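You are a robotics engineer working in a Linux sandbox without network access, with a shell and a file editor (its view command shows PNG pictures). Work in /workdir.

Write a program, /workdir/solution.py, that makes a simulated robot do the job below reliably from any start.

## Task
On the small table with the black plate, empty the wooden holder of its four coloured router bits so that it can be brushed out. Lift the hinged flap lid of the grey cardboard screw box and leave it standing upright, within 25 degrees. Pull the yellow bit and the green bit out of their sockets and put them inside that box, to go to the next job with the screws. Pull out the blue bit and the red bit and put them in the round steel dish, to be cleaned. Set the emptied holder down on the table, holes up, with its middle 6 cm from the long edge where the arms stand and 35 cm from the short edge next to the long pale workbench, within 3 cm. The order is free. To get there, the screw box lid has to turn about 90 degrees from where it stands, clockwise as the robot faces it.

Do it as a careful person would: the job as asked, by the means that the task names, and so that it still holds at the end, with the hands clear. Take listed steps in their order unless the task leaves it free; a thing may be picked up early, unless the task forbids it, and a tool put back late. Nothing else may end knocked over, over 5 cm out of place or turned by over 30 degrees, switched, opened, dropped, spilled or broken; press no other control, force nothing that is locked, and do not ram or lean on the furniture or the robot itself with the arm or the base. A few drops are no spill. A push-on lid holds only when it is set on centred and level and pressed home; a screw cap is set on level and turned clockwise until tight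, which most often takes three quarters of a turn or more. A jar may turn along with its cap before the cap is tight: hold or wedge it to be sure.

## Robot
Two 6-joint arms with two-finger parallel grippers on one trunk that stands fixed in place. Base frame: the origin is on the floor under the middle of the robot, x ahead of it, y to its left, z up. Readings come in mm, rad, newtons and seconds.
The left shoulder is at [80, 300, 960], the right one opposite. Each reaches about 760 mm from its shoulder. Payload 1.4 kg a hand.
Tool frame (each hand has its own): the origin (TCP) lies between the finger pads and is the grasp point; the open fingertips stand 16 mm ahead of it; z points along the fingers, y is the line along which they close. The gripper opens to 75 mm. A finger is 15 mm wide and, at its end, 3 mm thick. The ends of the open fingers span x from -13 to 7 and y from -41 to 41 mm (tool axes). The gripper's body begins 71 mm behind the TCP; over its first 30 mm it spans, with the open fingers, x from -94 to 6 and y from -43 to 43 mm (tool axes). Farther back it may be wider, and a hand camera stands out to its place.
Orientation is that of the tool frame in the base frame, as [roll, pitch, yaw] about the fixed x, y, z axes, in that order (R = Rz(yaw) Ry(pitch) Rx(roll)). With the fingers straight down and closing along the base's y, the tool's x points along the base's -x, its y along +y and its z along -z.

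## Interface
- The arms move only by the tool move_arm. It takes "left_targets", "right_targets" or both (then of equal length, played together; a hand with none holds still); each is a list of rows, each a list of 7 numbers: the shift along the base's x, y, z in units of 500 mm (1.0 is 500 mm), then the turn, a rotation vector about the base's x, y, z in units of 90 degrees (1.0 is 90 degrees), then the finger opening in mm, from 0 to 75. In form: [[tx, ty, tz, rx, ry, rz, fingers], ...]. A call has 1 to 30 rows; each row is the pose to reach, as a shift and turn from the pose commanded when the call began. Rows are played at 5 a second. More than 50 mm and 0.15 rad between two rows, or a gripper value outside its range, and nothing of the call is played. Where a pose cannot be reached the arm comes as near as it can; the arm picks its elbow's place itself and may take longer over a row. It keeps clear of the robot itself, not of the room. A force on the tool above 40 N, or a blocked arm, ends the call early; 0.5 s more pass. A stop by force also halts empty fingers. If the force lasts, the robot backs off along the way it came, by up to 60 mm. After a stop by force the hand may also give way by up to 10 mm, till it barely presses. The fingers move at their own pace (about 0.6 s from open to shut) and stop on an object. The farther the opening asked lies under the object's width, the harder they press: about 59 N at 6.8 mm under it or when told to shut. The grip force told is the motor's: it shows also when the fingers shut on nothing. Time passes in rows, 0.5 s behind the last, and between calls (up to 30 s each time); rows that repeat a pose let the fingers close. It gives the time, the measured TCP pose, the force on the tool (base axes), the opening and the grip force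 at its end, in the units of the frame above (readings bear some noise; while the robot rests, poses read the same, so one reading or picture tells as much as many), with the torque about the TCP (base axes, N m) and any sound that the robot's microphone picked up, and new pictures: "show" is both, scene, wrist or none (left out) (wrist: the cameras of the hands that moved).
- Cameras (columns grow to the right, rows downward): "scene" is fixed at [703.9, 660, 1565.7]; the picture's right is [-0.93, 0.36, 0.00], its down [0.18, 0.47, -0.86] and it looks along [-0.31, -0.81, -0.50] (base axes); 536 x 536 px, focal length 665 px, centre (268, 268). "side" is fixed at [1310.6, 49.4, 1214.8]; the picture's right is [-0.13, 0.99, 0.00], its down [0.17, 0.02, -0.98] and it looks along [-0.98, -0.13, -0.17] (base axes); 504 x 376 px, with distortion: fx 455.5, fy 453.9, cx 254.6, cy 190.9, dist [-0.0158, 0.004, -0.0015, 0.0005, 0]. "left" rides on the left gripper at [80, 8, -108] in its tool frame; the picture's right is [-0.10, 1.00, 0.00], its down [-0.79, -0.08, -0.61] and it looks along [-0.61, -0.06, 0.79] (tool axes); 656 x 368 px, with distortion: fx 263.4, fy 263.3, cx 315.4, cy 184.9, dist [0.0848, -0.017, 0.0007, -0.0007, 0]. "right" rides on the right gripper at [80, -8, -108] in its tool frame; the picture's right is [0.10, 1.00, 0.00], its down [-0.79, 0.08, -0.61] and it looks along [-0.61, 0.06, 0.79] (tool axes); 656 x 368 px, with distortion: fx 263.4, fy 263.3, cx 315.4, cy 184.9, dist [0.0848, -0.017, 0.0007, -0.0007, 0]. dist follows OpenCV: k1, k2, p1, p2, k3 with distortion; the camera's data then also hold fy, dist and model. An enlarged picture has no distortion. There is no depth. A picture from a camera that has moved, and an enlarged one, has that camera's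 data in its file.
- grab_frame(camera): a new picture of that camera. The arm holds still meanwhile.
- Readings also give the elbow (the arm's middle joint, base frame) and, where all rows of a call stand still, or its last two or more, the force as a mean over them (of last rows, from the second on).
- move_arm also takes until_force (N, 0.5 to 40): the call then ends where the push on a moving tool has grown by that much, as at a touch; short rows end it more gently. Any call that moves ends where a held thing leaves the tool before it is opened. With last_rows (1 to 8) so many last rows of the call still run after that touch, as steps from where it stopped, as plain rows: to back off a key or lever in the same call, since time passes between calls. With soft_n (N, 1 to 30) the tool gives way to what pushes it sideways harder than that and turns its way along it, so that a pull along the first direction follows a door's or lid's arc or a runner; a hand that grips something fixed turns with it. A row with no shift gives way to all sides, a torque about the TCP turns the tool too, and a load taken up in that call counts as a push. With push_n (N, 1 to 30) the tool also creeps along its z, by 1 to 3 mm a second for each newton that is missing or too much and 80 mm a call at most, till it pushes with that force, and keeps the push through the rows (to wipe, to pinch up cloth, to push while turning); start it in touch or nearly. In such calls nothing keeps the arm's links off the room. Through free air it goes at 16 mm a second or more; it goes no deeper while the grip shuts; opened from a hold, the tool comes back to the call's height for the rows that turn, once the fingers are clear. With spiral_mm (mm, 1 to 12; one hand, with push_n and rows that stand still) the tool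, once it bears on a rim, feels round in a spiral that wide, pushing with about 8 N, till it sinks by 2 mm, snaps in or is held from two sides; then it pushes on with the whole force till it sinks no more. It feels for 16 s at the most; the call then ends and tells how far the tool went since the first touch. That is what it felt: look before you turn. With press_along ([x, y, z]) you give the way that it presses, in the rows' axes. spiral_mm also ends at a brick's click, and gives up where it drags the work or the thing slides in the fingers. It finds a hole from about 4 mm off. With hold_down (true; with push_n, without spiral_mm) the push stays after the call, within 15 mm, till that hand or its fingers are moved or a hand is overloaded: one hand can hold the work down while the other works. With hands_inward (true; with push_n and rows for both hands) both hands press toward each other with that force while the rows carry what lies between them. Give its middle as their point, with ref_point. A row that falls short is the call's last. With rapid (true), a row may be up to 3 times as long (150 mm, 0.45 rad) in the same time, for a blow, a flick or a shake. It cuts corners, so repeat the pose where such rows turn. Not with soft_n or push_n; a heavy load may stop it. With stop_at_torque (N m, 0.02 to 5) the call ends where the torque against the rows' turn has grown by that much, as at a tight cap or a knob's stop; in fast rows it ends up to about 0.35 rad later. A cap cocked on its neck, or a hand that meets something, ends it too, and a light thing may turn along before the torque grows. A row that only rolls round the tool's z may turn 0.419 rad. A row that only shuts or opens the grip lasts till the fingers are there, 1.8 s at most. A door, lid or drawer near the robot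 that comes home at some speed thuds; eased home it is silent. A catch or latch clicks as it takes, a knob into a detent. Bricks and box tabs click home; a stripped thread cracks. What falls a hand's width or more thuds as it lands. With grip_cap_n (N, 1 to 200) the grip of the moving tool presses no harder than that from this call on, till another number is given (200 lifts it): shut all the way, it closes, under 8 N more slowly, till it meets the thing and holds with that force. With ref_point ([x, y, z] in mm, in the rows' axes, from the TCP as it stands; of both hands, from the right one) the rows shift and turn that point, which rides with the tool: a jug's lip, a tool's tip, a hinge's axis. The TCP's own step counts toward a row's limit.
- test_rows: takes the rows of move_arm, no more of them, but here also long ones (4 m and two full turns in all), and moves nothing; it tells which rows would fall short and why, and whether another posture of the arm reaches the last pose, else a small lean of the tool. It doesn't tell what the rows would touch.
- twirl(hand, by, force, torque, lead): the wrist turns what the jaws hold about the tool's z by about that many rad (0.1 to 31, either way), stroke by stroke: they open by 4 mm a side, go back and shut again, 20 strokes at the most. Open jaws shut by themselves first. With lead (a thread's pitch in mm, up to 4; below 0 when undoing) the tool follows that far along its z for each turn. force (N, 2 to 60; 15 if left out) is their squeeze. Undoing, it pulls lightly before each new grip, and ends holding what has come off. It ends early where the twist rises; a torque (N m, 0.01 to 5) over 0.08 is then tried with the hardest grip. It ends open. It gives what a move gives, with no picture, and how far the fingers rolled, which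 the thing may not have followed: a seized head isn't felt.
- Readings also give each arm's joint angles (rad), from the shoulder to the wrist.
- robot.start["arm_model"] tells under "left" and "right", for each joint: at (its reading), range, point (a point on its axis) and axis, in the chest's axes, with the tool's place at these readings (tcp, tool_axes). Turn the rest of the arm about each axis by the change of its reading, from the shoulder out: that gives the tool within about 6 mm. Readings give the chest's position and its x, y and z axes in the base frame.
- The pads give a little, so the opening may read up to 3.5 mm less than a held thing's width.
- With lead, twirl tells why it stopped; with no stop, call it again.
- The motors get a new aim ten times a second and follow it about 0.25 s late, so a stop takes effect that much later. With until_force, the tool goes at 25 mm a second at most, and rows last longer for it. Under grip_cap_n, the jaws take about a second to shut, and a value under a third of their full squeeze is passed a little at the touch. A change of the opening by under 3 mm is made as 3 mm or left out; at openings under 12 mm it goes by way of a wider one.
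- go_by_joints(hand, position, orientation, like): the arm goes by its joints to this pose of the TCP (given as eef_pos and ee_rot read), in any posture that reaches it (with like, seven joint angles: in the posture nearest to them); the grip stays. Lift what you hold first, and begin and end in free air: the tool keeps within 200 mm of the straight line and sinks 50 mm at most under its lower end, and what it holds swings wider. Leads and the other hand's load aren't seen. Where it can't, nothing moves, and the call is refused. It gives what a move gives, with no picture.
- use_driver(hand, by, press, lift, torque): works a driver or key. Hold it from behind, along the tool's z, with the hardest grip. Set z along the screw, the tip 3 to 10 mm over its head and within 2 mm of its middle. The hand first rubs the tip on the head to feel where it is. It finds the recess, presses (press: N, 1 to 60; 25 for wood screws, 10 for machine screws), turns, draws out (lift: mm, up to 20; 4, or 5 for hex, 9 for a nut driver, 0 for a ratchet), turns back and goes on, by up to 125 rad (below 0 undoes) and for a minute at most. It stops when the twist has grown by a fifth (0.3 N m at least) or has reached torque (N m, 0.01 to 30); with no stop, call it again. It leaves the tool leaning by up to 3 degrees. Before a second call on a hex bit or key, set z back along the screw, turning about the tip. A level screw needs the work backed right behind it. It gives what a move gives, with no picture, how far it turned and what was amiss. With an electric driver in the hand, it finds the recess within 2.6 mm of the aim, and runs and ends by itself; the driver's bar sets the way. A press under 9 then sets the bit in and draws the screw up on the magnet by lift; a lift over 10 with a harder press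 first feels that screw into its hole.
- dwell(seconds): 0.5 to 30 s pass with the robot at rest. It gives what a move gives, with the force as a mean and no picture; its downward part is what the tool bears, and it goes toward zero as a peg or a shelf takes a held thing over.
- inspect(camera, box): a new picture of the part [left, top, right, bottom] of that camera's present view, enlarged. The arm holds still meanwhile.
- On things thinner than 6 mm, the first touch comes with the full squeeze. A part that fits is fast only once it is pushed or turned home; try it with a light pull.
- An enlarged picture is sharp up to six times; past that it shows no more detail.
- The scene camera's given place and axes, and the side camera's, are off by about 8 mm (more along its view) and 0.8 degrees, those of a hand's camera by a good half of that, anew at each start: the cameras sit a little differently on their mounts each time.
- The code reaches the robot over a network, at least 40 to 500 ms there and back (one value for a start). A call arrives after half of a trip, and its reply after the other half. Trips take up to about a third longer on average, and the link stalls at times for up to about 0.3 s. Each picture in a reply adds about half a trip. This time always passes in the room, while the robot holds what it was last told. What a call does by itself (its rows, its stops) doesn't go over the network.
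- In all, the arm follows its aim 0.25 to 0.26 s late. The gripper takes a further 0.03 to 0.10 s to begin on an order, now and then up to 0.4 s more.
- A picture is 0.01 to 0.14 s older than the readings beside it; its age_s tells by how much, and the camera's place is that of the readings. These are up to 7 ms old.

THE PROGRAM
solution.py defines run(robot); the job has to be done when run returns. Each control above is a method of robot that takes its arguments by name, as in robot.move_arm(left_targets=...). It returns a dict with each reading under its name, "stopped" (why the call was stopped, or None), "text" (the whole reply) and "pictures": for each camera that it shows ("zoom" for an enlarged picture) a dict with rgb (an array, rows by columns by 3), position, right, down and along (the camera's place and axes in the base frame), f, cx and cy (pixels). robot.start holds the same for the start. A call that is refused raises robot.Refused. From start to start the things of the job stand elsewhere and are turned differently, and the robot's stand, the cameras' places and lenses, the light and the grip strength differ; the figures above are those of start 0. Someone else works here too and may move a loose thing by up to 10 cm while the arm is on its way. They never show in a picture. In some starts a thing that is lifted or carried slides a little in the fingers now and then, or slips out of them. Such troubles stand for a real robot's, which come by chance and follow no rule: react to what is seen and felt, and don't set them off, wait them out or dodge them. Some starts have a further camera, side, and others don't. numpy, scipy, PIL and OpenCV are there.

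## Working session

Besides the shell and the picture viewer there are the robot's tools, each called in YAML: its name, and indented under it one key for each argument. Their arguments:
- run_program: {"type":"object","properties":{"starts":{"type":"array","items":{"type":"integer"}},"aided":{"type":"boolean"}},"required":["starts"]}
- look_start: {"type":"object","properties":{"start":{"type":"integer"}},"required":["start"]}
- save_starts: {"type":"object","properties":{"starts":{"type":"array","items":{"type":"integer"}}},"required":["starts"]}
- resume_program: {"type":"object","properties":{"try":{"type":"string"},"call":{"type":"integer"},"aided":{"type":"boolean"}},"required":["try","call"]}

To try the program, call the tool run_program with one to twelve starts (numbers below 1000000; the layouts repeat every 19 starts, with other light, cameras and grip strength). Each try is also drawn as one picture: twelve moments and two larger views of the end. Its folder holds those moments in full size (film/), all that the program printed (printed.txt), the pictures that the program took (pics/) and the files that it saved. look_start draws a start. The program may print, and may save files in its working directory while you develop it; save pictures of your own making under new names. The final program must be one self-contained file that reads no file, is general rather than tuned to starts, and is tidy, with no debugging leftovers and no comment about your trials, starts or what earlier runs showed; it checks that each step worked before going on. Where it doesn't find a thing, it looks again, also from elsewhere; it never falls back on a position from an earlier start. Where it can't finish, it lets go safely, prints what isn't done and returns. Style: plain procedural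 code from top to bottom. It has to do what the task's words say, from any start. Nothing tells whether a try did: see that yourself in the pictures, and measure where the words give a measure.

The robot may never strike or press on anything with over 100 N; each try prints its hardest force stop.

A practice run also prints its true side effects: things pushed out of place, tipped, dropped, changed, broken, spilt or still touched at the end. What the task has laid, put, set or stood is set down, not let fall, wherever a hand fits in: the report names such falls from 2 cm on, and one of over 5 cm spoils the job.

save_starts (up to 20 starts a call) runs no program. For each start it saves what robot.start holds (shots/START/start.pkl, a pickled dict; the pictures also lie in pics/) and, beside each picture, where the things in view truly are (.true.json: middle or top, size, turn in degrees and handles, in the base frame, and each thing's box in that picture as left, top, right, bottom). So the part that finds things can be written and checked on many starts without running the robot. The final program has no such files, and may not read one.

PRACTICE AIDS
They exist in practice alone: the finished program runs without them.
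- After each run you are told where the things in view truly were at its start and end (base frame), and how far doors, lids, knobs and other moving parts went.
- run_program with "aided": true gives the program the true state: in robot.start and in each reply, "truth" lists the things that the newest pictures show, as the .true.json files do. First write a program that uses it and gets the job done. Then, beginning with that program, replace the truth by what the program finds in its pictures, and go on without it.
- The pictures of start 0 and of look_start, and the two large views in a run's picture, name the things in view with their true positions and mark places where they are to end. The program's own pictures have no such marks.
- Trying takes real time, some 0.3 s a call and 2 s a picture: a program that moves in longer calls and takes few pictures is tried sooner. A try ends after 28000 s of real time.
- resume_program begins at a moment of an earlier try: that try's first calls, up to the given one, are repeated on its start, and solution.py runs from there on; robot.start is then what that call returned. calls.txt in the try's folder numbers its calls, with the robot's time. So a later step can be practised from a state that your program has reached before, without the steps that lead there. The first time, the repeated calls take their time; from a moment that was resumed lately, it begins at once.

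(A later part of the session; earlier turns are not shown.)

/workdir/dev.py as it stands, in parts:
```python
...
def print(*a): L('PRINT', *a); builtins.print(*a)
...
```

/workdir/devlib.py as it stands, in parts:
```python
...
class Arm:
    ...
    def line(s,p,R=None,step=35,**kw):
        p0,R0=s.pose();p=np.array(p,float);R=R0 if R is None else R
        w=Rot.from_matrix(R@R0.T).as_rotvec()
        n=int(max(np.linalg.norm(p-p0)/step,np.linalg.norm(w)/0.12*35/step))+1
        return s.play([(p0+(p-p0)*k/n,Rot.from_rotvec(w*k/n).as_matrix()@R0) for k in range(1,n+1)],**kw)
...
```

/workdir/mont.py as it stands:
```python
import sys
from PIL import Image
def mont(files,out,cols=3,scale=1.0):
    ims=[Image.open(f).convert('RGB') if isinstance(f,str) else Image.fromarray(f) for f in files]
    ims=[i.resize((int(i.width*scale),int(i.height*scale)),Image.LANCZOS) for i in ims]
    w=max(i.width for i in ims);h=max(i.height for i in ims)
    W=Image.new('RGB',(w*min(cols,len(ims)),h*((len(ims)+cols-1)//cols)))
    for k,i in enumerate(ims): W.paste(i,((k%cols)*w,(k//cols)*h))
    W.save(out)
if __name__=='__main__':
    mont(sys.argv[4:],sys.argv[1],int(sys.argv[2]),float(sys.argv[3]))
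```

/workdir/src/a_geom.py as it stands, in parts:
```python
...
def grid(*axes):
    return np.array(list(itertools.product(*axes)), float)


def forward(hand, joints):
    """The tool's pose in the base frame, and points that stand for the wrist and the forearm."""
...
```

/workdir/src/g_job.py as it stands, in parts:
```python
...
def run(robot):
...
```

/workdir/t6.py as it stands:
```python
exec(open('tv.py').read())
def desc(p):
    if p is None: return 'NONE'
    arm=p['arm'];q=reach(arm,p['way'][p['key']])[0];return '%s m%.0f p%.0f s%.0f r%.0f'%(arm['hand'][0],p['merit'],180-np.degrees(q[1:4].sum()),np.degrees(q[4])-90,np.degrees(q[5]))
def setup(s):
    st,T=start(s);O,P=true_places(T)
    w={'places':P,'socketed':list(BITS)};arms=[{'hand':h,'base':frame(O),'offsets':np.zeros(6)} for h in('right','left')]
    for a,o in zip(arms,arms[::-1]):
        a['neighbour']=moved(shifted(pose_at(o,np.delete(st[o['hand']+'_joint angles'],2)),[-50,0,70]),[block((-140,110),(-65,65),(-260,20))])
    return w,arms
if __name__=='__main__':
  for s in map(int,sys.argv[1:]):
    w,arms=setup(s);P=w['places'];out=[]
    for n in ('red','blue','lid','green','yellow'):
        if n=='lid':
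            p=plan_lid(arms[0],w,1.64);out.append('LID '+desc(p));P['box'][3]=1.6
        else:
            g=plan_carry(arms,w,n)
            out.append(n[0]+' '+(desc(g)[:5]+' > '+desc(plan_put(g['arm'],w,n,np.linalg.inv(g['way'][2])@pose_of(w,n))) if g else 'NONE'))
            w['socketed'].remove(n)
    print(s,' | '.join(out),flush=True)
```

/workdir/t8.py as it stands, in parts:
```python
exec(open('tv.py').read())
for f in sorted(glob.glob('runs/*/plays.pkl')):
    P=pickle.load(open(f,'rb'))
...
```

run_program:
  starts: [0,1,3,8]
  aided: true

```text
start 0: the program ran to its end; ended at 197 s after 114 calls; force stops 0; side effects: none; picture: runs/008_start0/film.png
truly, at the start (base frame, mm): screw box lid middle [599.0, -313.0, 945.0], turned to -0.0 degrees (shut 0.0, open 150.0); cove router bit middle [489.0, -221.0, 914.0], turned -50.0 degrees; screw box middle [598.0, -305.0, 912.0], turned -177.0 degrees; flush trim router bit middle [489.0, -253.0, 922.0], turned -30.0 degrees; dovetail router bit middle [489.0, -189.0, 915.0], turned -70.0 degrees; steel parts dish middle [625.0, -65.0, 901.0], turned 136.0 degrees; straight router bit middle [489.0, -157.0, 918.0], turned -90.0 degrees; router bit holder middle [489.0, -205.0, 895.0], turned -90.0 degrees; router table front edge top [400.0, 0.0, 880.0], turned -90.0 degrees; front right middle plate screw middle [487.0, -47.0, 873.0], slid to -0.0 (shut 0.0, open 8.0); front left middle plate screw middle [488.0, 49.0, 873.0], slid to -0.0 (shut 0.0, open 8.0); thick pine board middle [540.0, -660.0, 897.0], turned -87.0 degrees; cream driver bit middle [707.0, 133.0, 909.0], turned to -0.0 degrees (shut 0.0, open 360.0)
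truly, at the end (base frame, mm): screw box lid middle [601.0, -364.0, 993.0], turned to 90.4 degrees (shut 0.0, open 150.0); cove router bit middle [607.0, -317.0, 911.0], turned -80.0 degrees; screw box middle [598.0, -305.0, 912.0], turned -177.0 degrees; flush trim router bit middle [608.0, -304.0, 901.0], turned -23.0 degrees; dovetail router bit middle [641.0, -71.0, 892.0], turned -148.0 degrees; steel parts dish middle [627.0, -66.0, 901.0], turned 138.0 degrees; straight router bit middle [658.0, -56.0, 892.0], turned -159.0 degrees; router bit holder middle [421.0, -3.0, 895.0], turned -90.0 degrees; router table front edge top [400.0, 0.0, 880.0], turned -90.0 degrees; front left middle plate screw middle [488.0, 49.0, 873.0], slid to -0.0 (shut 0.0, open 8.0)
truly, parts that move: screw box lid turns from 0 (shut) to 150 (open) degrees: -0 at the start, -0 to 90.4 on the way, 90.4 at the end; front right middle plate screw slides from 0 (shut) to 8 (open) mm: -0 at the start, -0 to -0 on the way, -0 at the end; front left middle plate screw slides from 0 (shut) to 8 (open) mm: -0 at the start, -0 to -0 on the way, -0 at the end; cream driver bit turns from 0 (shut) to 360 (open) degrees: -0 at the start, -0 to -0 on the way, -0 at the end; back right corner plate screw slides from 0 (shut) to 8 (open) mm: -0 at the start, -0 to -0 on the way, -0 at the end; cream driver trigger slides from 0 (shut) to 8 (open) mm: -0 at the start, -0 to -0 on the way, -0 at the end; cream driver direction switch slides from -4 (shut) to 4 (open) mm: -4 at the start, -4 to -4 on the way, -4 at the end; right side plate screw slides from 0 (shut) to 8 (open) mm: -0 at the start, -0 to -0 on the way, -0 at the end
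all done

start 1: the program ran to its end; ended at 188 s after 110 calls; force stops 0; side effects: none; picture: runs/008_start1/film.png
truly, at the start (base frame, mm): screw box lid middle [737.0, -249.0, 945.0], turned to -0.0 degrees (shut 0.0, open 150.0); cove router bit middle [489.0, -221.0, 914.0], turned -50.0 degrees; screw box middle [736.0, -241.0, 912.0], turned -171.0 degrees; flush trim router bit middle [489.0, -253.0, 922.0], turned -30.0 degrees; dovetail router bit middle [489.0, -189.0, 915.0], turned -70.0 degrees; steel parts dish middle [565.0, 20.0, 901.0], turned -40.0 degrees; straight router bit middle [489.0, -157.0, 918.0], turned -90.0 degrees; router bit holder middle [489.0, -205.0, 895.0], turned -90.0 degrees; router table front edge top [400.0, 0.0, 880.0], turned -90.0 degrees; front right middle plate screw middle [487.0, -47.0, 873.0], slid to -0.0 (shut 0.0, open 8.0); front left middle plate screw middle [488.0, 49.0, 873.0], slid to -0.0 (shut 0.0, open 8.0); thick pine board middle [540.0, -660.0, 897.0], turned -87.0 degrees; cream driver bit middle [707.0, 133.0, 909.0], turned to -0.0 degrees (shut 0.0, open 360.0)
truly, at the end (base frame, mm): screw box lid middle [745.0, -300.0, 993.0], turned to 91.1 degrees (shut 0.0, open 150.0); cove router bit middle [733.0, -214.0, 906.0], turned -142.0 degrees; screw box middle [736.0, -241.0, 912.0], turned -171.0 degrees; flush trim router bit middle [723.0, -228.0, 901.0], turned -135.0 degrees; dovetail router bit middle [583.0, 22.0, 892.0], turned 38.0 degrees; steel parts dish middle [565.0, 20.0, 901.0], turned -40.0 degrees; straight router bit middle [591.0, 40.0, 892.0], turned 34.0 degrees; router bit holder middle [419.0, 2.0, 895.0], turned -90.0 degrees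; router table front edge top [400.0, 0.0, 880.0], turned -90.0 degrees; front left middle plate screw middle [488.0, 49.0, 873.0], slid to -0.0 (shut 0.0, open 8.0)
truly, parts that move: screw box lid turns from 0 (shut) to 150 (open) degrees: -0 at the start, -0 to 91.1 on the way, 91.1 at the end; front right middle plate screw slides from 0 (shut) to 8 (open) mm: -0 at the start, -0 to -0 on the way, -0 at the end; front left middle plate screw slides from 0 (shut) to 8 (open) mm: -0 at the start, -0 to -0 on the way, -0 at the end; cream driver bit turns from 0 (shut) to 360 (open) degrees: -0 at the start, -0 to -0 on the way, -0 at the end; front left corner plate screw slides from 0 (shut) to 8 (open) mm: -0 at the start, -0 to -0 on the way, -0 at the end; left side plate screw slides from 0 (shut) to 8 (open) mm: -0 at the start, -0 to -0 on the way, -0 at the end; back left corner plate screw slides from 0 (shut) to 8 (open) mm: 3 at the start, 3 to 3 on the way, 3 at the end; right side plate screw slides from 0 (shut) to 8 (open) mm: -0 at the start, -0 to -0 on the way, -0 at the end
all done

start 3: the program ran to its end; ended at 489 s after 214 calls; force stops 0; side effects: screw box was pushed out of place; picture: runs/008_start3/film.png
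truly, at the start (base frame, mm): screw box lid middle [620.0, -191.0, 945.0], turned to -0.0 degrees (shut 0.0, open 150.0); cove router bit middle [489.0, -121.0, 914.0], turned -50.0 degrees; screw box middle [628.0, -195.0, 912.0], turned 64.0 degrees; flush trim router bit middle [489.0, -153.0, 922.0], turned -30.0 degrees; dovetail router bit middle [489.0, -89.0, 915.0], turned -70.0 degrees; steel parts dish middle [564.0, 124.0, 901.0], turned -42.0 degrees; straight router bit middle [489.0, -57.0, 918.0], turned -90.0 degrees; router bit holder middle [489.0, -105.0, 895.0], turned -90.0 degrees; router table front edge top [400.0, 100.0, 880.0], turned -90.0 degrees; front left corner plate screw middle [488.0, 245.0, 873.0], slid to -0.0 (shut 0.0, open 8.0); thick pine board middle [540.0, -560.0, 897.0], turned -87.0 degrees; front right middle plate screw middle [487.0, 53.0, 873.0], slid to -0.0 (shut 0.0, open 8.0); cream driver bit middle [707.0, 233.0, 909.0], turned to -0.0 degrees (shut 0.0, open 360.0)
truly, at the end (base frame, mm): screw box lid middle [575.0, -94.0, 993.0], turned to 88.7 degrees (shut 0.0, open 150.0); cove router bit middle [571.0, 30.0, 891.0], turned 178.0 degrees; screw box middle [607.0, -141.0, 912.0], turned 35.0 degrees; flush trim router bit middle [466.0, 33.0, 886.0], turned -47.0 degrees; dovetail router bit middle [567.0, 109.0, 892.0], turned 73.0 degrees; steel parts dish middle [568.0, 123.0, 901.0], turned -36.0 degrees; straight router bit middle [601.0, 130.0, 892.0], turned -163.0 degrees; router bit holder middle [419.0, 99.0, 895.0], turned -71.0 degrees; router table front edge top [400.0, 100.0, 880.0], turned -90.0 degrees; front left corner plate screw middle [488.0, 245.0, 873.0], slid to -0.0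 (shut 0.0, open 8.0); front right corner plate screw middle [487.0, -43.0, 873.0], slid to -0.0 (shut 0.0, open 8.0); thick pine board middle [540.0, -560.0, 897.0], turned -87.0 degrees; front right middle plate screw middle [487.0, 53.0, 873.0], slid to -0.0 (shut 0.0, open 8.0); right side plate screw middle [600.0, -43.0, 873.0], slid to -0.0 (shut 0.0, open 8.0)
truly, parts that move: screw box lid turns from 0 (shut) to 150 (open) degrees: -0 at the start, -0 to 88.7 on the way, 88.7 at the end; front left corner plate screw slides from 0 (shut) to 8 (open) mm: -0 at the start, -0 to -0 on the way, -0 at the end; front right middle plate screw slides from 0 (shut) to 8 (open) mm: -0 at the start, -0 to -0 on the way, -0 at the end; cream driver bit turns from 0 (shut) to 360 (open) degrees: -0 at the start, -0 to -0 on the way, -0 at the end; front left middle plate screw slides from 0 (shut) to 8 (open) mm: -0 at the start, -0 to -0 on the way, -0 at the end; left side plate screw slides from 0 (shut) to 8 (open) mm: -0 at the start, -0 to -0 on the way, -0 at the end; back left corner plate screw slides from 0 (shut) to 8 (open) mm: 3 at the start, 3 to 3 on the way, 3 at the end; right side plate screw slides from 0 (shut) to 8 (open) mm: -0 at the start, -0 to -0 on the way, -0 at the end
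the green bit into the box: there is no way to reach it
the yellow bit into the box: there is no way to reach it
the yellow bit into the box: there is no way to reach it
the yellow bit into the box: there is no way to reach it
the yellow bit into the box: there is no way to reach it
the lid upright: the lid stands at -1 degrees
the yellow bit into the box: there is no way to reach it
the yellow bit into the box: there is no way to reach it
all done

start 8: the program ran to its end; ended at 367 s after 266 calls; force stops 0; side effects: none; picture: runs/008_start8/film.png
truly, at the start (base frame, mm): screw box lid middle [745.0, -195.0, 945.0], turned to -0.0 degrees (shut 0.0, open 150.0); cove router bit middle [489.0, -121.0, 914.0], turned -50.0 degrees; screw box middle [739.0, -189.0, 912.0], turned -135.0 degrees; flush trim router bit middle [489.0, -153.0, 922.0], turned -30.0 degrees; dovetail router bit middle [489.0, -89.0, 915.0], turned -70.0 degrees; steel parts dish middle [639.0, 76.0, 901.0], turned -163.0 degrees; straight router bit middle [489.0, -57.0, 918.0], turned -90.0 degrees; router bit holder middle [489.0, -105.0, 895.0], turned -90.0 degrees; router table front edge top [400.0, 100.0, 880.0], turned -90.0 degrees; front left corner plate screw middle [488.0, 245.0, 873.0], slid to -0.0 (shut 0.0, open 8.0); thick pine board middle [540.0, -560.0, 897.0], turned -87.0 degrees; front right middle plate screw middle [487.0, 53.0, 873.0], slid to -0.0 (shut 0.0, open 8.0); pencil middle [635.0, -600.0, 884.0], turned -86.0 degrees; cream driver bit middle [707.0, 233.0, 909.0], turned to -0.0 degrees (shut 0.0, open 360.0); grey rag middle [767.0, -517.0, 908.0], its own corners [[732.0, -454.0, 885.0], [831.0, -526.0, 887.0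], [672.0, -630.0, 915.0], [804.0, -493.0, 944.0]], 20% lying open
truly, at the end (base frame, mm): screw box lid middle [781.0, -232.0, 993.0], turned to 91.9 degrees (shut 0.0, open 150.0); cove router bit middle [730.0, -194.0, 904.0], turned -76.0 degrees; screw box middle [739.0, -189.0, 912.0], turned -135.0 degrees; flush trim router bit middle [735.0, -155.0, 911.0], turned -25.0 degrees; dovetail router bit middle [649.0, 74.0, 892.0], turned 151.0 degrees; steel parts dish middle [639.0, 76.0, 901.0], turned -163.0 degrees; straight router bit middle [662.0, 52.0, 892.0], turned -47.0 degrees; router bit holder middle [418.0, 100.0, 895.0], turned -90.0 degrees; router table front edge top [400.0, 100.0, 880.0], turned -90.0 degrees; front right corner plate screw middle [487.0, -43.0, 873.0], slid to -0.0 (shut 0.0, open 8.0); thick pine board middle [540.0, -560.0, 897.0], turned -87.0 degrees; front right middle plate screw middle [487.0, 53.0, 873.0], slid to -0.0 (shut 0.0, open 8.0); pencil middle [635.0, -600.0, 884.0], turned -86.0 degrees
truly, parts that move: screw box lid turns from 0 (shut) to 150 (open) degrees: -0 at the start, -0 to 91.9 on the way, 91.9 at the end; front left corner plate screw slides from 0 (shut) to 8 (open) mm: -0 at the start, -0 to -0 on the way, -0 at the end; front right middle plate screw slides from 0 (shut) to 8 (open) mm: -0 at the start, -0 to -0 on the way, -0 at the end; cream driver bit turns from 0 (shut) to 360 (open) degrees: -0 at the start, -0 to -0 on the way, -0 at the end; front left middle plate screw slides from 0 (shut) to 8 (open) mm: -0 at the start, -0 to -0 on the way, -0 at the end; right side plate screw slides from 0 (shut) to 8 (open) mm: -0 at the start, -0 to -0 on the way, -0 at the end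; back right corner plate screw slides from 0 (shut) to 8 (open) mm: -0 at the start, -0 to -0 on the way, -0 at the end; cream driver trigger slides from 0 (shut) to 8 (open) mm: -0 at the start, -0 to -0 on the way, -0 at the end
the yellow bit into the box: there is no way to reach it
the yellow bit into the box: there is no way to reach it
the yellow bit into the box: there is no way to reach it
the yellow bit into the box: there is no way to reach it
the yellow bit into the box: there is no way to reach it
the yellow bit into the box: there is no way to reach it
the yellow bit into the box: there is no way to reach it
the yellow bit into the box: the yellow bit is not where it lay
all done
```

```bash
cd /workdir && grep -v -E '^\s*[0-9.]+ #[0-9]+   (follow|settle|set_fingers|travel)' runs/008_start3/log.txt | cut -c1-260 | sed -n 1,110p
```

```text
   0.0 #2 find_in dish f554 True dish [ 1.8 -1.4 -0. ] 0s
   0.0 #4 find_in holder f554 True dish [ 1.8 -1.4 -0. ] holder [ 2.4  0.3 -0.1] 1s
   0.0 #6 find_in box f554 True dish [ 1.8 -1.4 -0. ] holder [ 2.4  0.3 -0.1] box [  2.5   0.4 333.8  -0.9] 2s
   0.0 #6 mount [  80.3  -11.7 -107.1] 0.87
   9.3 #7 mount [  79.4   10.9 -104.2] 0.86
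  15.7 #10 look right at [ 82.8 213.9 136.1] surprise [-12.7  -1.4  -0.4] [-0.6  0.6 -0. ] dht 0.76: t0.88/127 d0.70/58 h0.71/143 dish [-0.1 -1.2 -0. ] holder [ 0.9  0.5 -0.2] box [  2.5   0.4 333.8  -0.9]
  15.7 #10 plan_carry right red -1.6 p16 s-32 r-63 2s
  21.3 #12 look right at [131.  171.1  96.7] surprise [-0.   1.5  1. ] [-0.3  0.5  0.1] dht 0.69: t0.80/173 d0.55/76 h0.65/130 dish [ 1.2 -2.7 -0. ] holder [ 1.2  1.2 -0.1] box [  2.5   0.4 333.8  -0.9]
  21.3 #12 approach right red -1.6 p17 s-32 r-63
  32.6 #19    truth red [129. 193.  39.] yaw -90.0 tilt 0 now None
  34.7 #20    truth red [128. 192.  80.] yaw -90.0 tilt 1 now None
  38.7 #21    truth red [123. 259. 102.] yaw -156.0 tilt 26 now None
  42.3 #22    truth red [162. 334.  79.] yaw 156.0 tilt 50 now None
  42.3 #23 look right at [159.3 319.1  94.9] surprise [-0.8 -2.7 -2.1] [-0.   0.7  0.2] dht 0.71: t0.77/103 d0.67/73 h0.69/93 dish [ 1.2 -1.  -0. ] holder [ 0.7  0.3 -0.1] box [  2.5   0.4 333.8  -0.9]
  42.3 #23 approach right dish -8.1 p43 s-3 r84
  44.8 #24    truth red [205. 373.  71.] yaw 156.0 tilt 50 now None
  46.0 #25    truth red [205. 372.  66.] yaw 156.0 tilt 50 now None
  47.2 #26    truth red [203. 372.  71.] yaw 156.0 tilt 50 now None
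  48.6 #27    truth red [207. 376.  77.] yaw 157.0 tilt 52 now None
  50.8 #28    truth red [206. 376.  29.] yaw 156.0 tilt 51 now None
  52.5 #29    truth red [237. 376.  12.] yaw -171.0 tilt 87 now None
  54.7 #31 look right at [200.6 358.6  92. ] surprise [ 0.9 -1.   2.1] [ 0.2 -0.1  0. ] dt 0.72: t0.75/94 d0.70/68 dish [ 0.6 -0.7  0. ] holder [ 0.7  0.3 -0.1] box [  2.5   0.4 333.8  -0.9]
  54.7 #31 in_goal red True
  54.7 #31 plan_carry right blue -1.8 p27 s-50 r-59 1s
  64.1 #34 look right at [127.8 134.5  94. ] surprise [0.  2.9 0.8] [-0.4 -0.4 -0. ] dht 0.68: t0.76/156 d0.56/65 h0.66/112 dish [ 2.7 -4.   0. ] holder [ 1.1  1.6 -0.1] box [  2.5   0.4 333.8  -0.9]
  64.1 #34 approach right blue -1.8 p27 s-51 r-59
  77.6 #42    truth blue [128. 160.  77.] yaw -70.0 tilt 0 now None
  81.8 #43    truth blue [194. 305.  82.] yaw -37.0 tilt 59 now None
  81.8 #44    truth blue [194. 305.  82.] yaw -38.0 tilt 59 now None
  81.8 #44 look right at [174.8 306.3  96.2] surprise [-1.4  1.3 -2.9] [-0.1  0.1 -0.1] dht 0.69: t0.79/106 d0.56/73 h0.69/25 dish [ 0.2 -2.5  0. ] holder [0.8 2.9 0.2] box [  2.5   0.4 333.8  -0.9]
  81.8 #44 approach right dish -7.9 p37 s-18 r-107
  84.0 #45    truth blue [213. 354.  75.] yaw -39.0 tilt 60 now None
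  86.1 #46    truth blue [212. 354.  24.] yaw -38.0 tilt 59 now None
  86.1 #46    truth dish [210. 373.  21.] yaw -37.0 tilt 0 now None
  86.1 #46    truth red [243. 380.  12.] yaw -171.0 tilt 90 now None
  87.9 #47    truth blue [207. 359.  12.] yaw 73.0 tilt 86 now None
  87.9 #47    truth dish [208. 373.  21.] yaw -36.0 tilt 0 now None
  87.9 #47    truth red [241. 380.  12.] yaw -163.0 tilt 87 now None
  90.1 #49 look right at [193.9 352.7  89.3] surprise [-0.8 -3.2  2.2] [ 0.1 -0.4 -0.1] dt 0.68: t0.71/94 d0.67/66 dish [ 0.9 -1.9  0. ] holder [0.8 2.9 0.2] box [  2.5   0.4 333.8  -0.9]
  90.1 #49 in_goal blue True
 103.5 #53 look right at [277.7   4.4 122.5] surprise [3.1 0.6 0.5] [0.6 0.4 0.7] bt 0.65: t0.67/25 b0.66/152 dish [ 0.9 -1.9  0. ] holder [0.8 2.9 0.2] box [  3.1   0.5 333.9  -0.9]
 103.5 #53 approach right box -26.3 p91 s-74 r87
 109.1 #56    truth lid [255.  63.  65.] yaw None tilt None now -0.0
 109.1 #56    truth box [262.  59.  32.] yaw 62.0 tilt 0 now None
 110.3 #57    truth lid [252.  65.  65.] yaw None tilt None now -0.0
 110.3 #57    truth box [260.  61.  32.] yaw 61.0 tilt 0 now None
 111.5 #58    truth lid [252.  66.  65.] yaw None tilt None now -0.0
 112.6 #59    truth lid [251.  67.  65.] yaw None tilt None now -0.0
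 112.6 #59    truth box [258.  63.  32.] yaw 60.0 tilt 0 now None
 116.6 #60    truth lid [243.  75.  65.] yaw None tilt None now -0.0
 116.6 #60    truth box [250.  70.  32.] yaw 55.0 tilt 0 now None
 123.8 #63 fit_lid False 90.0 true -0.0
 123.8 #63 find_in box f263 False dish [ 0.9 -1.9  0. ] holder [0.8 0.9 0.2] box [ 21.1 -14.5 333.9  90. ] 1s
 123.8 #68 find_in box f554 False dish [ 0.9 -1.9  0. ] holder [0.8 0.9 0.2] box [ 21.1 -14.5 333.9  90. ] 1s
 123.8 #68 look right at [114.6  21.6 244.6] surprise [-0.7 -0.2  2.7] [-0.3  0.2 -0.1] ht 0.50: t0.79/81 h0.69/132 b0.28/219 || 0.71: t0.77/96 h0.69/132 || 0.41: t0.76/86 b0.27/223 dish [ 0.9 -1.9  0. ] holder [0.8 0.9 0.2] box [ 21.1 -14.5 333.9  90. ]
 123.8 #68 fit_lid False 90.0 true -0.0
 132.3 #70 fit_lid False 90.0 true -0.0
 132.3 #70 find_in box f263 True dish [ 0.9 -1.9  0. ] holder [0.3 0.6 0.4] box [170.7 -75.6 632.9  94.1] 1s
 132.3 #70 look right at [171.8  26.9 216.5] surprise [ 0.3 -0.1 -0.4] [ 0.1 -0.2  0.2] bht 0.47: t0.78/81 h0.68/109 b0.25/220 || 0.71: t0.77/90 h0.69/109 || 0.39: t0.76/84 b0.25/222 dish [ 0.9 -1.9  0. ] holder [0.3 0.6 0.4] box [170.7 -75.6 632.9  94.1]
 132.3 #70 fit_lid True 94.4 true -0.0
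 132.3 #70 plan_carry right green -2.2 p17 s-63 r-73 3s
 144.8 #73 look right at [119.   20.5  87.6] surprise [-0.3 -0.2 -0.8] [-0.3 -0.8 -0.1] dh 0.57: t0.46/207 d0.65/59 h0.70/151 || 0.53: t0.44/251 h0.70/151 || 0.43: t0.44/270 d0.41/89 dish [ 0.1 -2.4  0. ] holder [ 0.6 -0.4 -0.1] box [171.1 -75.7 633.1  94.4]
 144.8 #73 approach right green -2.2 p17 s-64 r-72
 158.7 #81    truth green [127.  96.  81.] yaw -30.0 tilt 1 now None
 164.0 #82    truth lid [258.  81.  65.] yaw None tilt None now -0.0
 164.0 #82    truth box [265.  76.  32.] yaw 57.0 tilt 0 now None
 164.0 #82    truth green [331. -16.  70.] yaw -110.0 tilt 2 now None
 164.0 #83 look right at [327.3 -17.   90.6] surprise [0. 0. 0.] [0. 0. 0.] FAILED 0.20: t0.14/26 b0.21/121 || 0.29: t0.32/37 dish [ 0.1 -2.4  0. ] holder [ 0.6 -0.4 -0.1] box [156.1 -81.7 633.1  94.4]
 164.0 #88 find_in box f554 False dish [ 0.1 -2.4  0. ] holder [ 0.6 -0.4 -0.1] box [156.1 -81.7 633.1  94.4] 1s
 174.4 #89    truth green [301. -67. 158.] yaw -17.0 tilt 70 now None
 174.4 #90 fit_lid False 94.4 true -0.0
 174.4 #90 find_in box f263 True dish [ 0.1 -2.4  0. ] holder [ 1.4 -0.6  0.2] box [  1.6   0.6 687.2  94.4] 0s
 174.4 #90 look right at [295.3 -50.2 168.4] surprise [ 2.   0.5 -0.1] [ 0.1  0.3 -0.2] bht 0.41: t0.68/40 h0.70/64 b0.22/142 || 0.69: t0.70/50 h0.72/64 || 0.31: t0.63/47 b0.22/151 dish [ 0.1 -2.4  0. ] holder [ 1.4 -0.6  0.2] box [  1.6   0.6 687.2  94.4]
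 174.4 #90 find_in box f263 True dish [ 0.1 -2.4  0. ] holder [ 1.4 -0.6  0.2] box [  1.6   0.6 687.1  94.4] 0s
 180.4 #91    truth green [262.   6. 124.] yaw -81.0 tilt 26 now None
 183.6 #92    truth green [251.  73.  97.] yaw -108.0 tilt 40 now None
 183.6 #93 fit_lid True 0.2 true -0.0
 183.6 #93 look right at [256.3  63.4 115.8] surprise [-4.2 -1.3  0.9] [0.5 0.6 0.6] bt 0.48: t0.68/87 b0.38/167 || 0.60: t0.61/128 dish [ 0.1 -2.4  0. ] holder [ 1.4 -0.6  0.2] box [  0.4   1.1 686.3   0.2]
 183.6 #93 PRINT the green bit into the box: there is no way to reach it
 192.2 #95    truth green [188.  40. 139.] yaw -176.0 tilt 85 now None
 192.2 #96 look right at [188.6  20.5 142.3] surprise [ 2.6  1.6 -4.7] [-0. -0.  0.] bht 0.74: t0.77/50 h0.63/37 b0.76/187 dish [ 0.1 -2.4  0. ] holder [ 0.9 -0.1  0.5] box [  1.3   0.3 686.8  -1. ]
 198.7 #97    truth green [226. -10.  72.] yaw -71.0 tilt 41 now None
 198.7 #98 look right at [229.1 -27.2  84.7] surprise [-3.1 -2.   1.6] [-0.1 -0.3  1. ] bt 0.60: t0.53/27 b0.65/70 dish [ 0.1 -2.4  0. ] holder [ 0.9 -0.1  0.5] box [  2.5   2.6 686.8  -0.9]
 198.7 #98 approach right box -46.8 p66 s-65 r17
 201.9 #99    truth green [279.  60. 101.] yaw -71.0 tilt 42 now None
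 203.1 #100    truth green [279.  60. 102.] yaw -71.0 tilt 42 now None
 205.4 #101    truth green [278.  61.  97.] yaw -65.0 tilt 41 now None
 207.4 #102    truth green [278.  61.  97.] yaw -60.0 tilt 41 now None
 209.2 #103    truth lid [257.  82.  65.] yaw None tilt None now -0.0
 209.2 #103    truth box [264.  77.  32.] yaw 57.0 tilt 0 now None
 209.2 #103    truth green [277.  62.  72.] yaw 0.0 tilt 90 now None
 212.3 #104    !! None ['heard: thud']
 212.3 #104    truth lid [256.  81.  65.] yaw None tilt None now -0.0
 212.3 #104    truth green [271.  63.  72.] yaw -2.0 tilt 90 now None
 212.3 #105 look right at [282.8  38.5 115.7] surprise [-0.1 -3.9 -1. ] [ 2.3 -0.2 -0.9] b 0.72: b0.76/58 dish [ 0.1 -2.4  0. ] holder [ 0.9 -0.1  0.5] box [  3.3   1.3 686.6  -0.8]
 212.3 #105 in_goal green True
 212.3 #105 plan_carry None 7s
 212.3 #105 PRINT the yellow bit into the box: there is no way to reach it
 224.5 #107 look right at [218.2  20.6 156.4] surprise [ 3.2  1.2 -0. ] [-1.4  0.2  0.3] bht 0.72: t0.78/49 h0.52/29 b0.74/222 dish [ 0.1 -2.4  0. ] holder [ 1.8 -0.2  0.3] box [  1.9  -0.2 686.7  -0.8]
 224.5 #107 in_socket yellow False
 224.5 #107 in_goal yellow False
 224.5 #107 find_in yellow f263 False dish [ 0.1 -2.4  0. ] holder [ 1.8 -0.2  0.3] box [  1.9  -0.2 686.7  -0.8] 0s
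 226.8 #109 look right at [198.5  55.1 174.7] surprise [-0.7 -0.  -0.6] [-0.   0.2  0.1] bht 0.74: t0.78/73 h0.59/47 b0.76/227 dish [ 0.1 -2.4  0. ] holder [ 0.9 -0.1  0.2] box [  1.2   0.2 686.7  -0.8]
 226.8 #109 in_socket yellow True
 226.8 #109 plan_carry None 7s
 226.8 #109 PRINT the yellow bit into the box: there is no way to reach it
 236.6 #111 look right at [154.   21.1 163.7] surprise [-0.2  2.1  1.6] [ 0.1 -0.4  0.1] bht 0.74: t0.78/79 h0.65/59 b0.76/250 dish [ 0.1 -2.4  0. ] holder [0.6 0.2 0.1] box [  0.9   0.1 686.6  -0.9]
 236.6 #111 in_socket yellow True
 236.6 #111 plan_carry None 7s
 236.6 #111 PRINT the yellow bit into the box: there is no way to reach it
```

View /workdir/runs/008_start3/film.png

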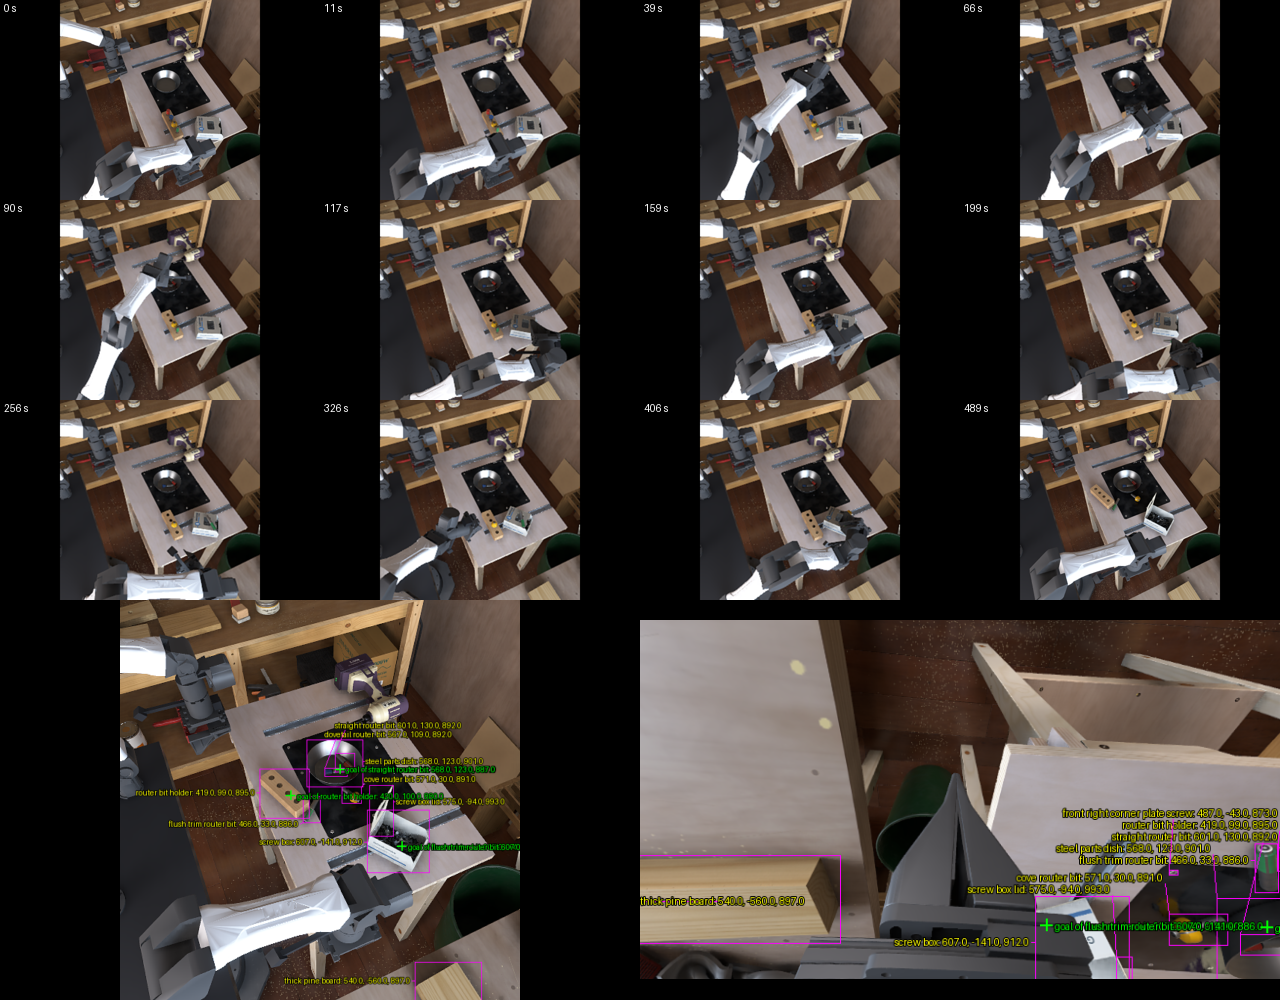

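```bash
cd /workdir && sed -n '/#53 look/,/#63 fit/p' runs/008_start3/log.txt | cut -c1-200; cat > t12.py <<'E'
exec(open('t6.py').read().split("if __name__")[0])
for s in range(19):
    w,arms=setup(s);P=w['places'];b=P['box'];O=arms[0]['base'][:3,3]
    v=b[:2]+O[:2]-[80,-300]
    print(s,'box',b[:2].round(),'head %.0f'%((np.degrees(b[2])+180)%360-180),'dist %.0f bearing %.0f'%(np.hypot(*v),np.degrees(np.arctan2(v[1],v[0]))),'rel %.0f'%((np.degrees(b[2]-np.arctan2(v[1],v[0]))+180)%360-180),'dish',P['dish'][:2].round())
E
python t12.py; grep -v -E '^\s*[0-9.]+ #[0-9]+   (follow|settle|set_fingers|travel)' runs/008_start8/log.txt | grep -E 'plan_carry|approach|PRINT|fit_lid|find_in|in_goal|in_socket|!!' | cut -c1-150 | sed -n 1,70p
```

```text
 103.5 #53 look right at [277.7   4.4 122.5] surprise [3.1 0.6 0.5] [0.6 0.4 0.7] bt 0.65: t0.67/25 b0.66/152 dish [ 0.9 -1.9  0. ] holder [0.8 2.9 0.2] box [  3.1   0.5 333.9  -0.9]
 103.5 #53 approach right box -26.3 p91 s-74 r87
 106.2 #54   set_fingers right [277.1   4.6 121.9] err [ 0.1  1.5 -2.2] gap 0.0 F [0.6, 0.0, 1.6]
 107.8 #55   travel right [315.7  17.6  64.5] err [-0.2  1.9  6.3] gap 0.0 F [-10.0, 2.8, 3.4]
 109.1 #56    truth lid [255.  63.  65.] yaw None tilt None now -0.0
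 109.1 #56    truth box [262.  59.  32.] yaw 62.0 tilt 0 now None
 109.1 #56   follow right [307.7  21.8  60.3] err [ 6.1 -1.  11.9] gap 0.0 F [11.4, -2.3, -0.7]
 110.3 #57    truth lid [252.  65.  65.] yaw None tilt None now -0.0
 110.3 #57    truth box [260.  61.  32.] yaw 61.0 tilt 0 now None
 111.5 #58    truth lid [252.  66.  65.] yaw None tilt None now -0.0
 112.6 #59    truth lid [251.  67.  65.] yaw None tilt None now -0.0
 112.6 #59    truth box [258.  63.  32.] yaw 60.0 tilt 0 now None
 112.6 #59   settle right [303.7  22.5  51.6] err [ 2.2 -0.2  3.2] gap 0.0 F [-5.1, 0.0, 7.1]
 116.6 #60    truth lid [243.  75.  65.] yaw None tilt None now -0.0
 116.6 #60    truth box [250.  70.  32.] yaw 55.0 tilt 0 now None
 120.3 #61   follow right [227.3  60.9 172.4] err [ 0.1  1.7 -1. ] gap 0.0 F [0.7, -0.3, -2.6]
 123.8 #62   travel right [115.3  21.8 241.9] err [-1.   2.7  2.4] gap 0.0 F [-4.8, 0.6, -5.5]
 123.8 #63 fit_lid False 90.0 true -0.0
0 box [238.  45.] head 93 dist 518 bearing -1 rel 94 dish [265. 285.]
1 box [376. 109.] head 99 dist 659 bearing 5 rel 94 dish [205. 370.]
2 box [280.  48.] head 150 dist 569 bearing 10 rel 140 dish [268. 286.]
3 box [268.  55.] head -26 dist 558 bearing 11 rel -37 dish [204. 374.]
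4 box [320. 114.] head -161 dist 622 bearing 15 rel -176 dish [290. 253.]
5 box [268.  65.] head -166 dist 560 bearing 12 rel -178 dish [266. 324.]
6 box [273.  75.] head -180 dist 567 bearing 13 rel 167 dish [205. 337.]
7 box [245. 107.] head -75 dist 548 bearing 17 rel -92 dish [243. 324.]
8 box [379.  61.] head 135 dist 668 bearing 10 rel 125 dish [279. 326.]
9 box [331.  74.] head 158 dist 661 bearing 2 rel 156 dish [205. 313.]
10 box [323. 105.] head 125 dist 606 bearing 5 rel 120 dish [290. 329.]
11 box [257. 113.] head -85 dist 561 bearing 17 rel -102 dish [276. 309.]
12 box [285.  55.] head -147 dist 575 bearing 11 rel -158 dish [269. 287.]
13 box [254.  59.] head 96 dist 545 bearing 12 rel 84 dish [210. 375.]
14 box [293. 113.] head 89 dist 596 bearing 16 rel 73 dish [200. 385.]
15 box [323.  65.] head -38 dist 614 bearing 11 rel -49 dish [244. 274.]
16 box [302.  61.] head 128 dist 592 bearing 11 rel 117 dish [234. 376.]
17 box [243.  43.] head -162 dist 531 bearing 10 rel -172 dish [310. 251.]
18 box [321. 114.] head 154 dist 623 bearing 15 rel 139 dish [305. 315.]
   0.0 #2 find_in dish f474 True dish [ 0.8 -0.2 -0. ] 0s
   0.0 #4 find_in holder f474 True dish [ 0.8 -0.2 -0. ] holder [ 0.7  0.2 -0. ] 1s
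   0.0 #6 find_in box f474 True dish [ 0.8 -0.2 -0. ] holder [ 0.7  0.2 -0. ] box [ -0.1  -0.4 134.9  -1.3] 2s
  12.1 #10 plan_carry left red -2.2 p26 s-61 r-60 2s
  30.6 #16 approach left red -2.2 p23 s-64 r-60
  44.6 #26 approach left dish -5.7 p39 s-19 r-83
  52.1 #32 in_goal red True
  52.1 #32 plan_carry right blue -0.8 p16 s-21 r-48 2s
  63.0 #35 approach right blue -0.8 p18 s-21 r-48
  77.9 #45 approach right dish -12.0 p63 s-3 r20
  85.1 #51 in_goal blue True
  91.5 #54 approach right box -10.0 p69 s32 r-88
 107.6 #64 fit_lid True 92.0 true 91.8
 107.6 #64 plan_carry right green -2.2 p17 s-66 r-75 1s
 113.9 #66 fit_lid True -0.3 true 91.8
 113.9 #66 plan_carry right green -1.8 p23 s-54 r-65 5s
 120.5 #68 fit_lid True 43.5 true 91.8
 120.5 #68 plan_carry right green -0.8 p15 s-23 r-57 2s
 125.4 #70 approach right green -0.8 p14 s-23 r-57
 138.9 #77 approach right box -8.4 p62 s4 r-65
 146.4 #83 fit_lid True 123.8 true 91.8
 146.4 #83 in_goal green True
 146.4 #83 plan_carry right yellow -6.1 p15 s2 r14 2s
 153.6 #85 approach right yellow -6.1 p15 s2 r14
 165.4 #92 approach right box -13.3 p56 s2 r-43
 174.0 #98 in_goal yellow False
 177.2 #100 in_socket yellow False
 177.2 #100 in_goal yellow False
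 177.2 #100 find_in yellow f263 False dish [-2.1 -3.5  0. ] holder [ 1.4 -1.   0.4] box [  0.2   0.7 135.  123.8] 0s
 179.0 #102 in_socket yellow False
 179.0 #102 in_goal yellow False
 179.0 #102 find_in yellow f263 False dish [-3.2 -2.5  0. ] holder [ 0.5 -0.3  0.2] box [ -0.5   0.3 134.8 123.8] 0s
 181.1 #104 in_socket yellow False
 181.1 #104 in_goal yellow False
 181.1 #104 find_in yellow f263 False dish [-0.4  0.2  0. ] holder [1.  0.8 0. ] box [ -0.5   0.3 134.8 123.8] 0s
 183.3 #106 in_socket yellow False
 183.3 #106 in_goal yellow False
 183.3 #106 find_in yellow f263 False dish [-0.5 -0.4  0. ] holder [ 0.8 -0.2  0. ] box [ -0.5   0.3 134.8 123.8] 0s
 185.3 #108 in_socket yellow False
 185.3 #108 in_goal yellow False
 185.3 #108 find_in yellow f263 False dish [-0.5  0.8  0. ] holder [ 0.3  2.9 -0. ] box [ -0.5   0.3 134.8 123.8] 0s
 187.9 #110 in_socket yellow False
 187.9 #110 in_goal yellow False
 187.9 #110 find_in yellow f263 False dish [0.3 0.8 0. ] holder [ 0.3  2.9 -0. ] box [ -0.5   0.3 134.8 123.8] 0s
 189.9 #112 in_socket yellow False
 189.9 #112 in_goal yellow False
 189.9 #112 find_in yellow f263 False dish [0.3 0.8 0. ] holder [ 0.3  2.9 -0. ] box [ -0.5   0.3 134.8 123.8] 0s
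 189.9 #114 find_in yellow f474 True dish [0.3 0.8 0. ] holder [ 0.3  2.9 -0. ] box [ -0.5   0.3 134.8 123.8] yellow [  -5.7   -1.3  195.2 1514.8] 0s
 189.9 #114 plan_carry None 0s
 189.9 #114 PRINT the yellow bit into the box: there is no way to reach it
 192.5 #116 in_socket yellow False
 192.5 #116 in_goal yellow False
 192.5 #116 find_in yellow f263 False dish [0.3 0.8 0. ] holder [ 0.3  2.9 -0. ] box [ -0.5   0.3 134.8 123.8] 0s
 194.2 #118 in_socket yellow False
 194.2 #118 in_goal yellow False
 194.2 #118 find_in yellow f263 False dish [-0.3  1.3  0. ] holder [ 0.4  4.1 -0. ] box [ -0.5   0.3 134.8 123.8] 0s
 196.3 #120 in_socket yellow False
 196.3 #120 in_goal yellow False
 196.3 #120 find_in yellow f263 False dish [-0.3  1.3  0. ] holder [ 0.4  4.1 -0. ] box [ -0.5   0.3 134.8 123.8] 0s
 198.7 #122 in_socket yellow False
 198.7 #122 in_goal yellow False
 198.7 #122 find_in yellow f263 False dish [-0.1  0.6  0. ] holder [ 0.8  1.1 -0. ] box [ -0.5   0.3 134.8 123.8] 0s
 200.9 #124 in_socket yellow False
 200.9 #124 in_goal yellow False
 200.9 #124 find_in yellow f263 False dish [-0.7 -0.5  0. ] holder [0.8 0.4 0.1] box [ -0.5   0.3 134.8 123.8] 0s
 204.0 #126 in_socket yellow False
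 204.0 #126 in_goal yellow False
 204.0 #126 find_in yellow f263 False dish [-0.2  0.4  0. ] holder [0.8 0.4 0.1] box [ -0.5   0.3 134.8 123.8] 0s
 206.6 #128 in_socket yellow False
 206.6 #128 in_goal yellow False
```

```bash
cd /workdir && cat > t13.py <<'E'
exec(open('tv.py').read())
import matplotlib; matplotlib.use('Agg')
import matplotlib.pyplot as plt
fig,ax=plt.subplots(2,6,figsize=(18,7))
for f,c in zip(sys.argv[1:],'rgbkmc'):
    P=pickle.load(open(f+'/plays.pkl','rb'));prev={};rows=[]
    for hand,cmds,target,joints,load,pos,rot in P:
        seq=np.vstack([prev[hand][0],cmds]) if hand in prev else cmds
        last=prev.get(hand,(None,joints))[1]
        prev[hand]=(cmds[-1],joints)
        if hand!='right': continue
        # last net movement of command in the final monotonic stretch
        d=np.diff(seq,axis=0);run=np.zeros(6)
        for j in range(6):
            s=0
            for x in d[::-1,j]:
                if abs(x)<1e-5: continue
                if s and np.sign(x)!=np.sign(s): break
                s+=x
            run[j]=s
        T=forward(hand,joints)[0];r=np.hypot(T[0,3]-60,T[1,3]+300)
        rows.append((*(cmds[-1]-joints)*1000,*run,r,bool(load),load==('holder',)))
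    R=np.array(rows)
    for j in range(6):
        ok=np.abs(R[:,6+j])>0.05
        for sg,m in((1,'^'),(-1,'v')):
            k=ok&(np.sign(R[:,6+j])==sg)
            ax[0,j].plot(R[k&(R[:,13]==0),12],R[k&(R[:,13]==0),j],c+m,ms=4)
            ax[1,j].plot(R[k&(R[:,13]==1),12],R[k&(R[:,13]==1),j],c+m,ms=4)
for a in ax.ravel(): a.grid();a.set_ylim(-35,35)
plt.tight_layout();plt.savefig('/tmp/lag.png',dpi=80)
E
python t13.py runs/008_start0 runs/008_start1 runs/008_start3 runs/008_start8
```

```text
Traceback (most recent call last):
  File "/workdir/t13.py", line 2, in <module>
    import matplotlib; matplotlib.use('Agg')
    ^^^^^^^^^^^^^^^^^
ModuleNotFoundError: No module named 'matplotlib'
```

View /tmp/lag.png

```text
The path /tmp/lag.png does not exist. Please provide a valid path.
```

```bash
cd /workdir && cat > t13.py <<'E'
exec(open('tv.py').read())
im=np.full((700,1500,3),255,'u1')
def pt(row,j,x,y,c,up):
    p=(int(j*250+(x-200)/600*240),int(row*350+175-y*4.5))
    cv2.drawMarker(im,p,c,cv2.MARKER_CROSS if up else cv2.MARKER_DIAMOND,6)
for r in range(2):
  for j in range(6):
    for y in range(-30,31,10): cv2.line(im,(j*250,int(r*350+175-y*4.5)),(j*250+240,int(r*350+175-y*4.5)),(120,)*3 if y==0 else (220,)*3)
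for f,c in zip(sys.argv[1:],[(255,0,0),(0,150,0),(0,0,255),(0,0,0),(200,0,200),(0,180,180)]):
    P=pickle.load(open(f+'/plays.pkl','rb'));prev={};rows=[]
    for hand,cmds,target,joints,load,pos,rot in P:
        seq=np.vstack([prev[hand][0],cmds]) if hand in prev else cmds
        prev[hand]=(cmds[-1],joints)
        if hand!='right': continue
        d=np.diff(seq,axis=0);run=np.zeros(6)
        for j in range(6):
            s=0
            for x in d[::-1,j]:
                if abs(x)<1e-5: continue
                if s and np.sign(x)!=np.sign(s): break
                s+=x
            run[j]=s
        T=forward(hand,joints)[0];r=np.hypot(T[0,3]-60,T[1,3]+300)
        for j in range(6):
            if abs(run[j])>0.04: pt(int(bool(load)),j,r,(cmds[-1]-joints)[j]*1000,c,run[j]>0)
Image.fromarray(im).save('/tmp/lag.png')
E
python t13.py runs/008_start0 runs/008_start1 runs/008_start3 runs/008_start8
```

```text
(no output)
```

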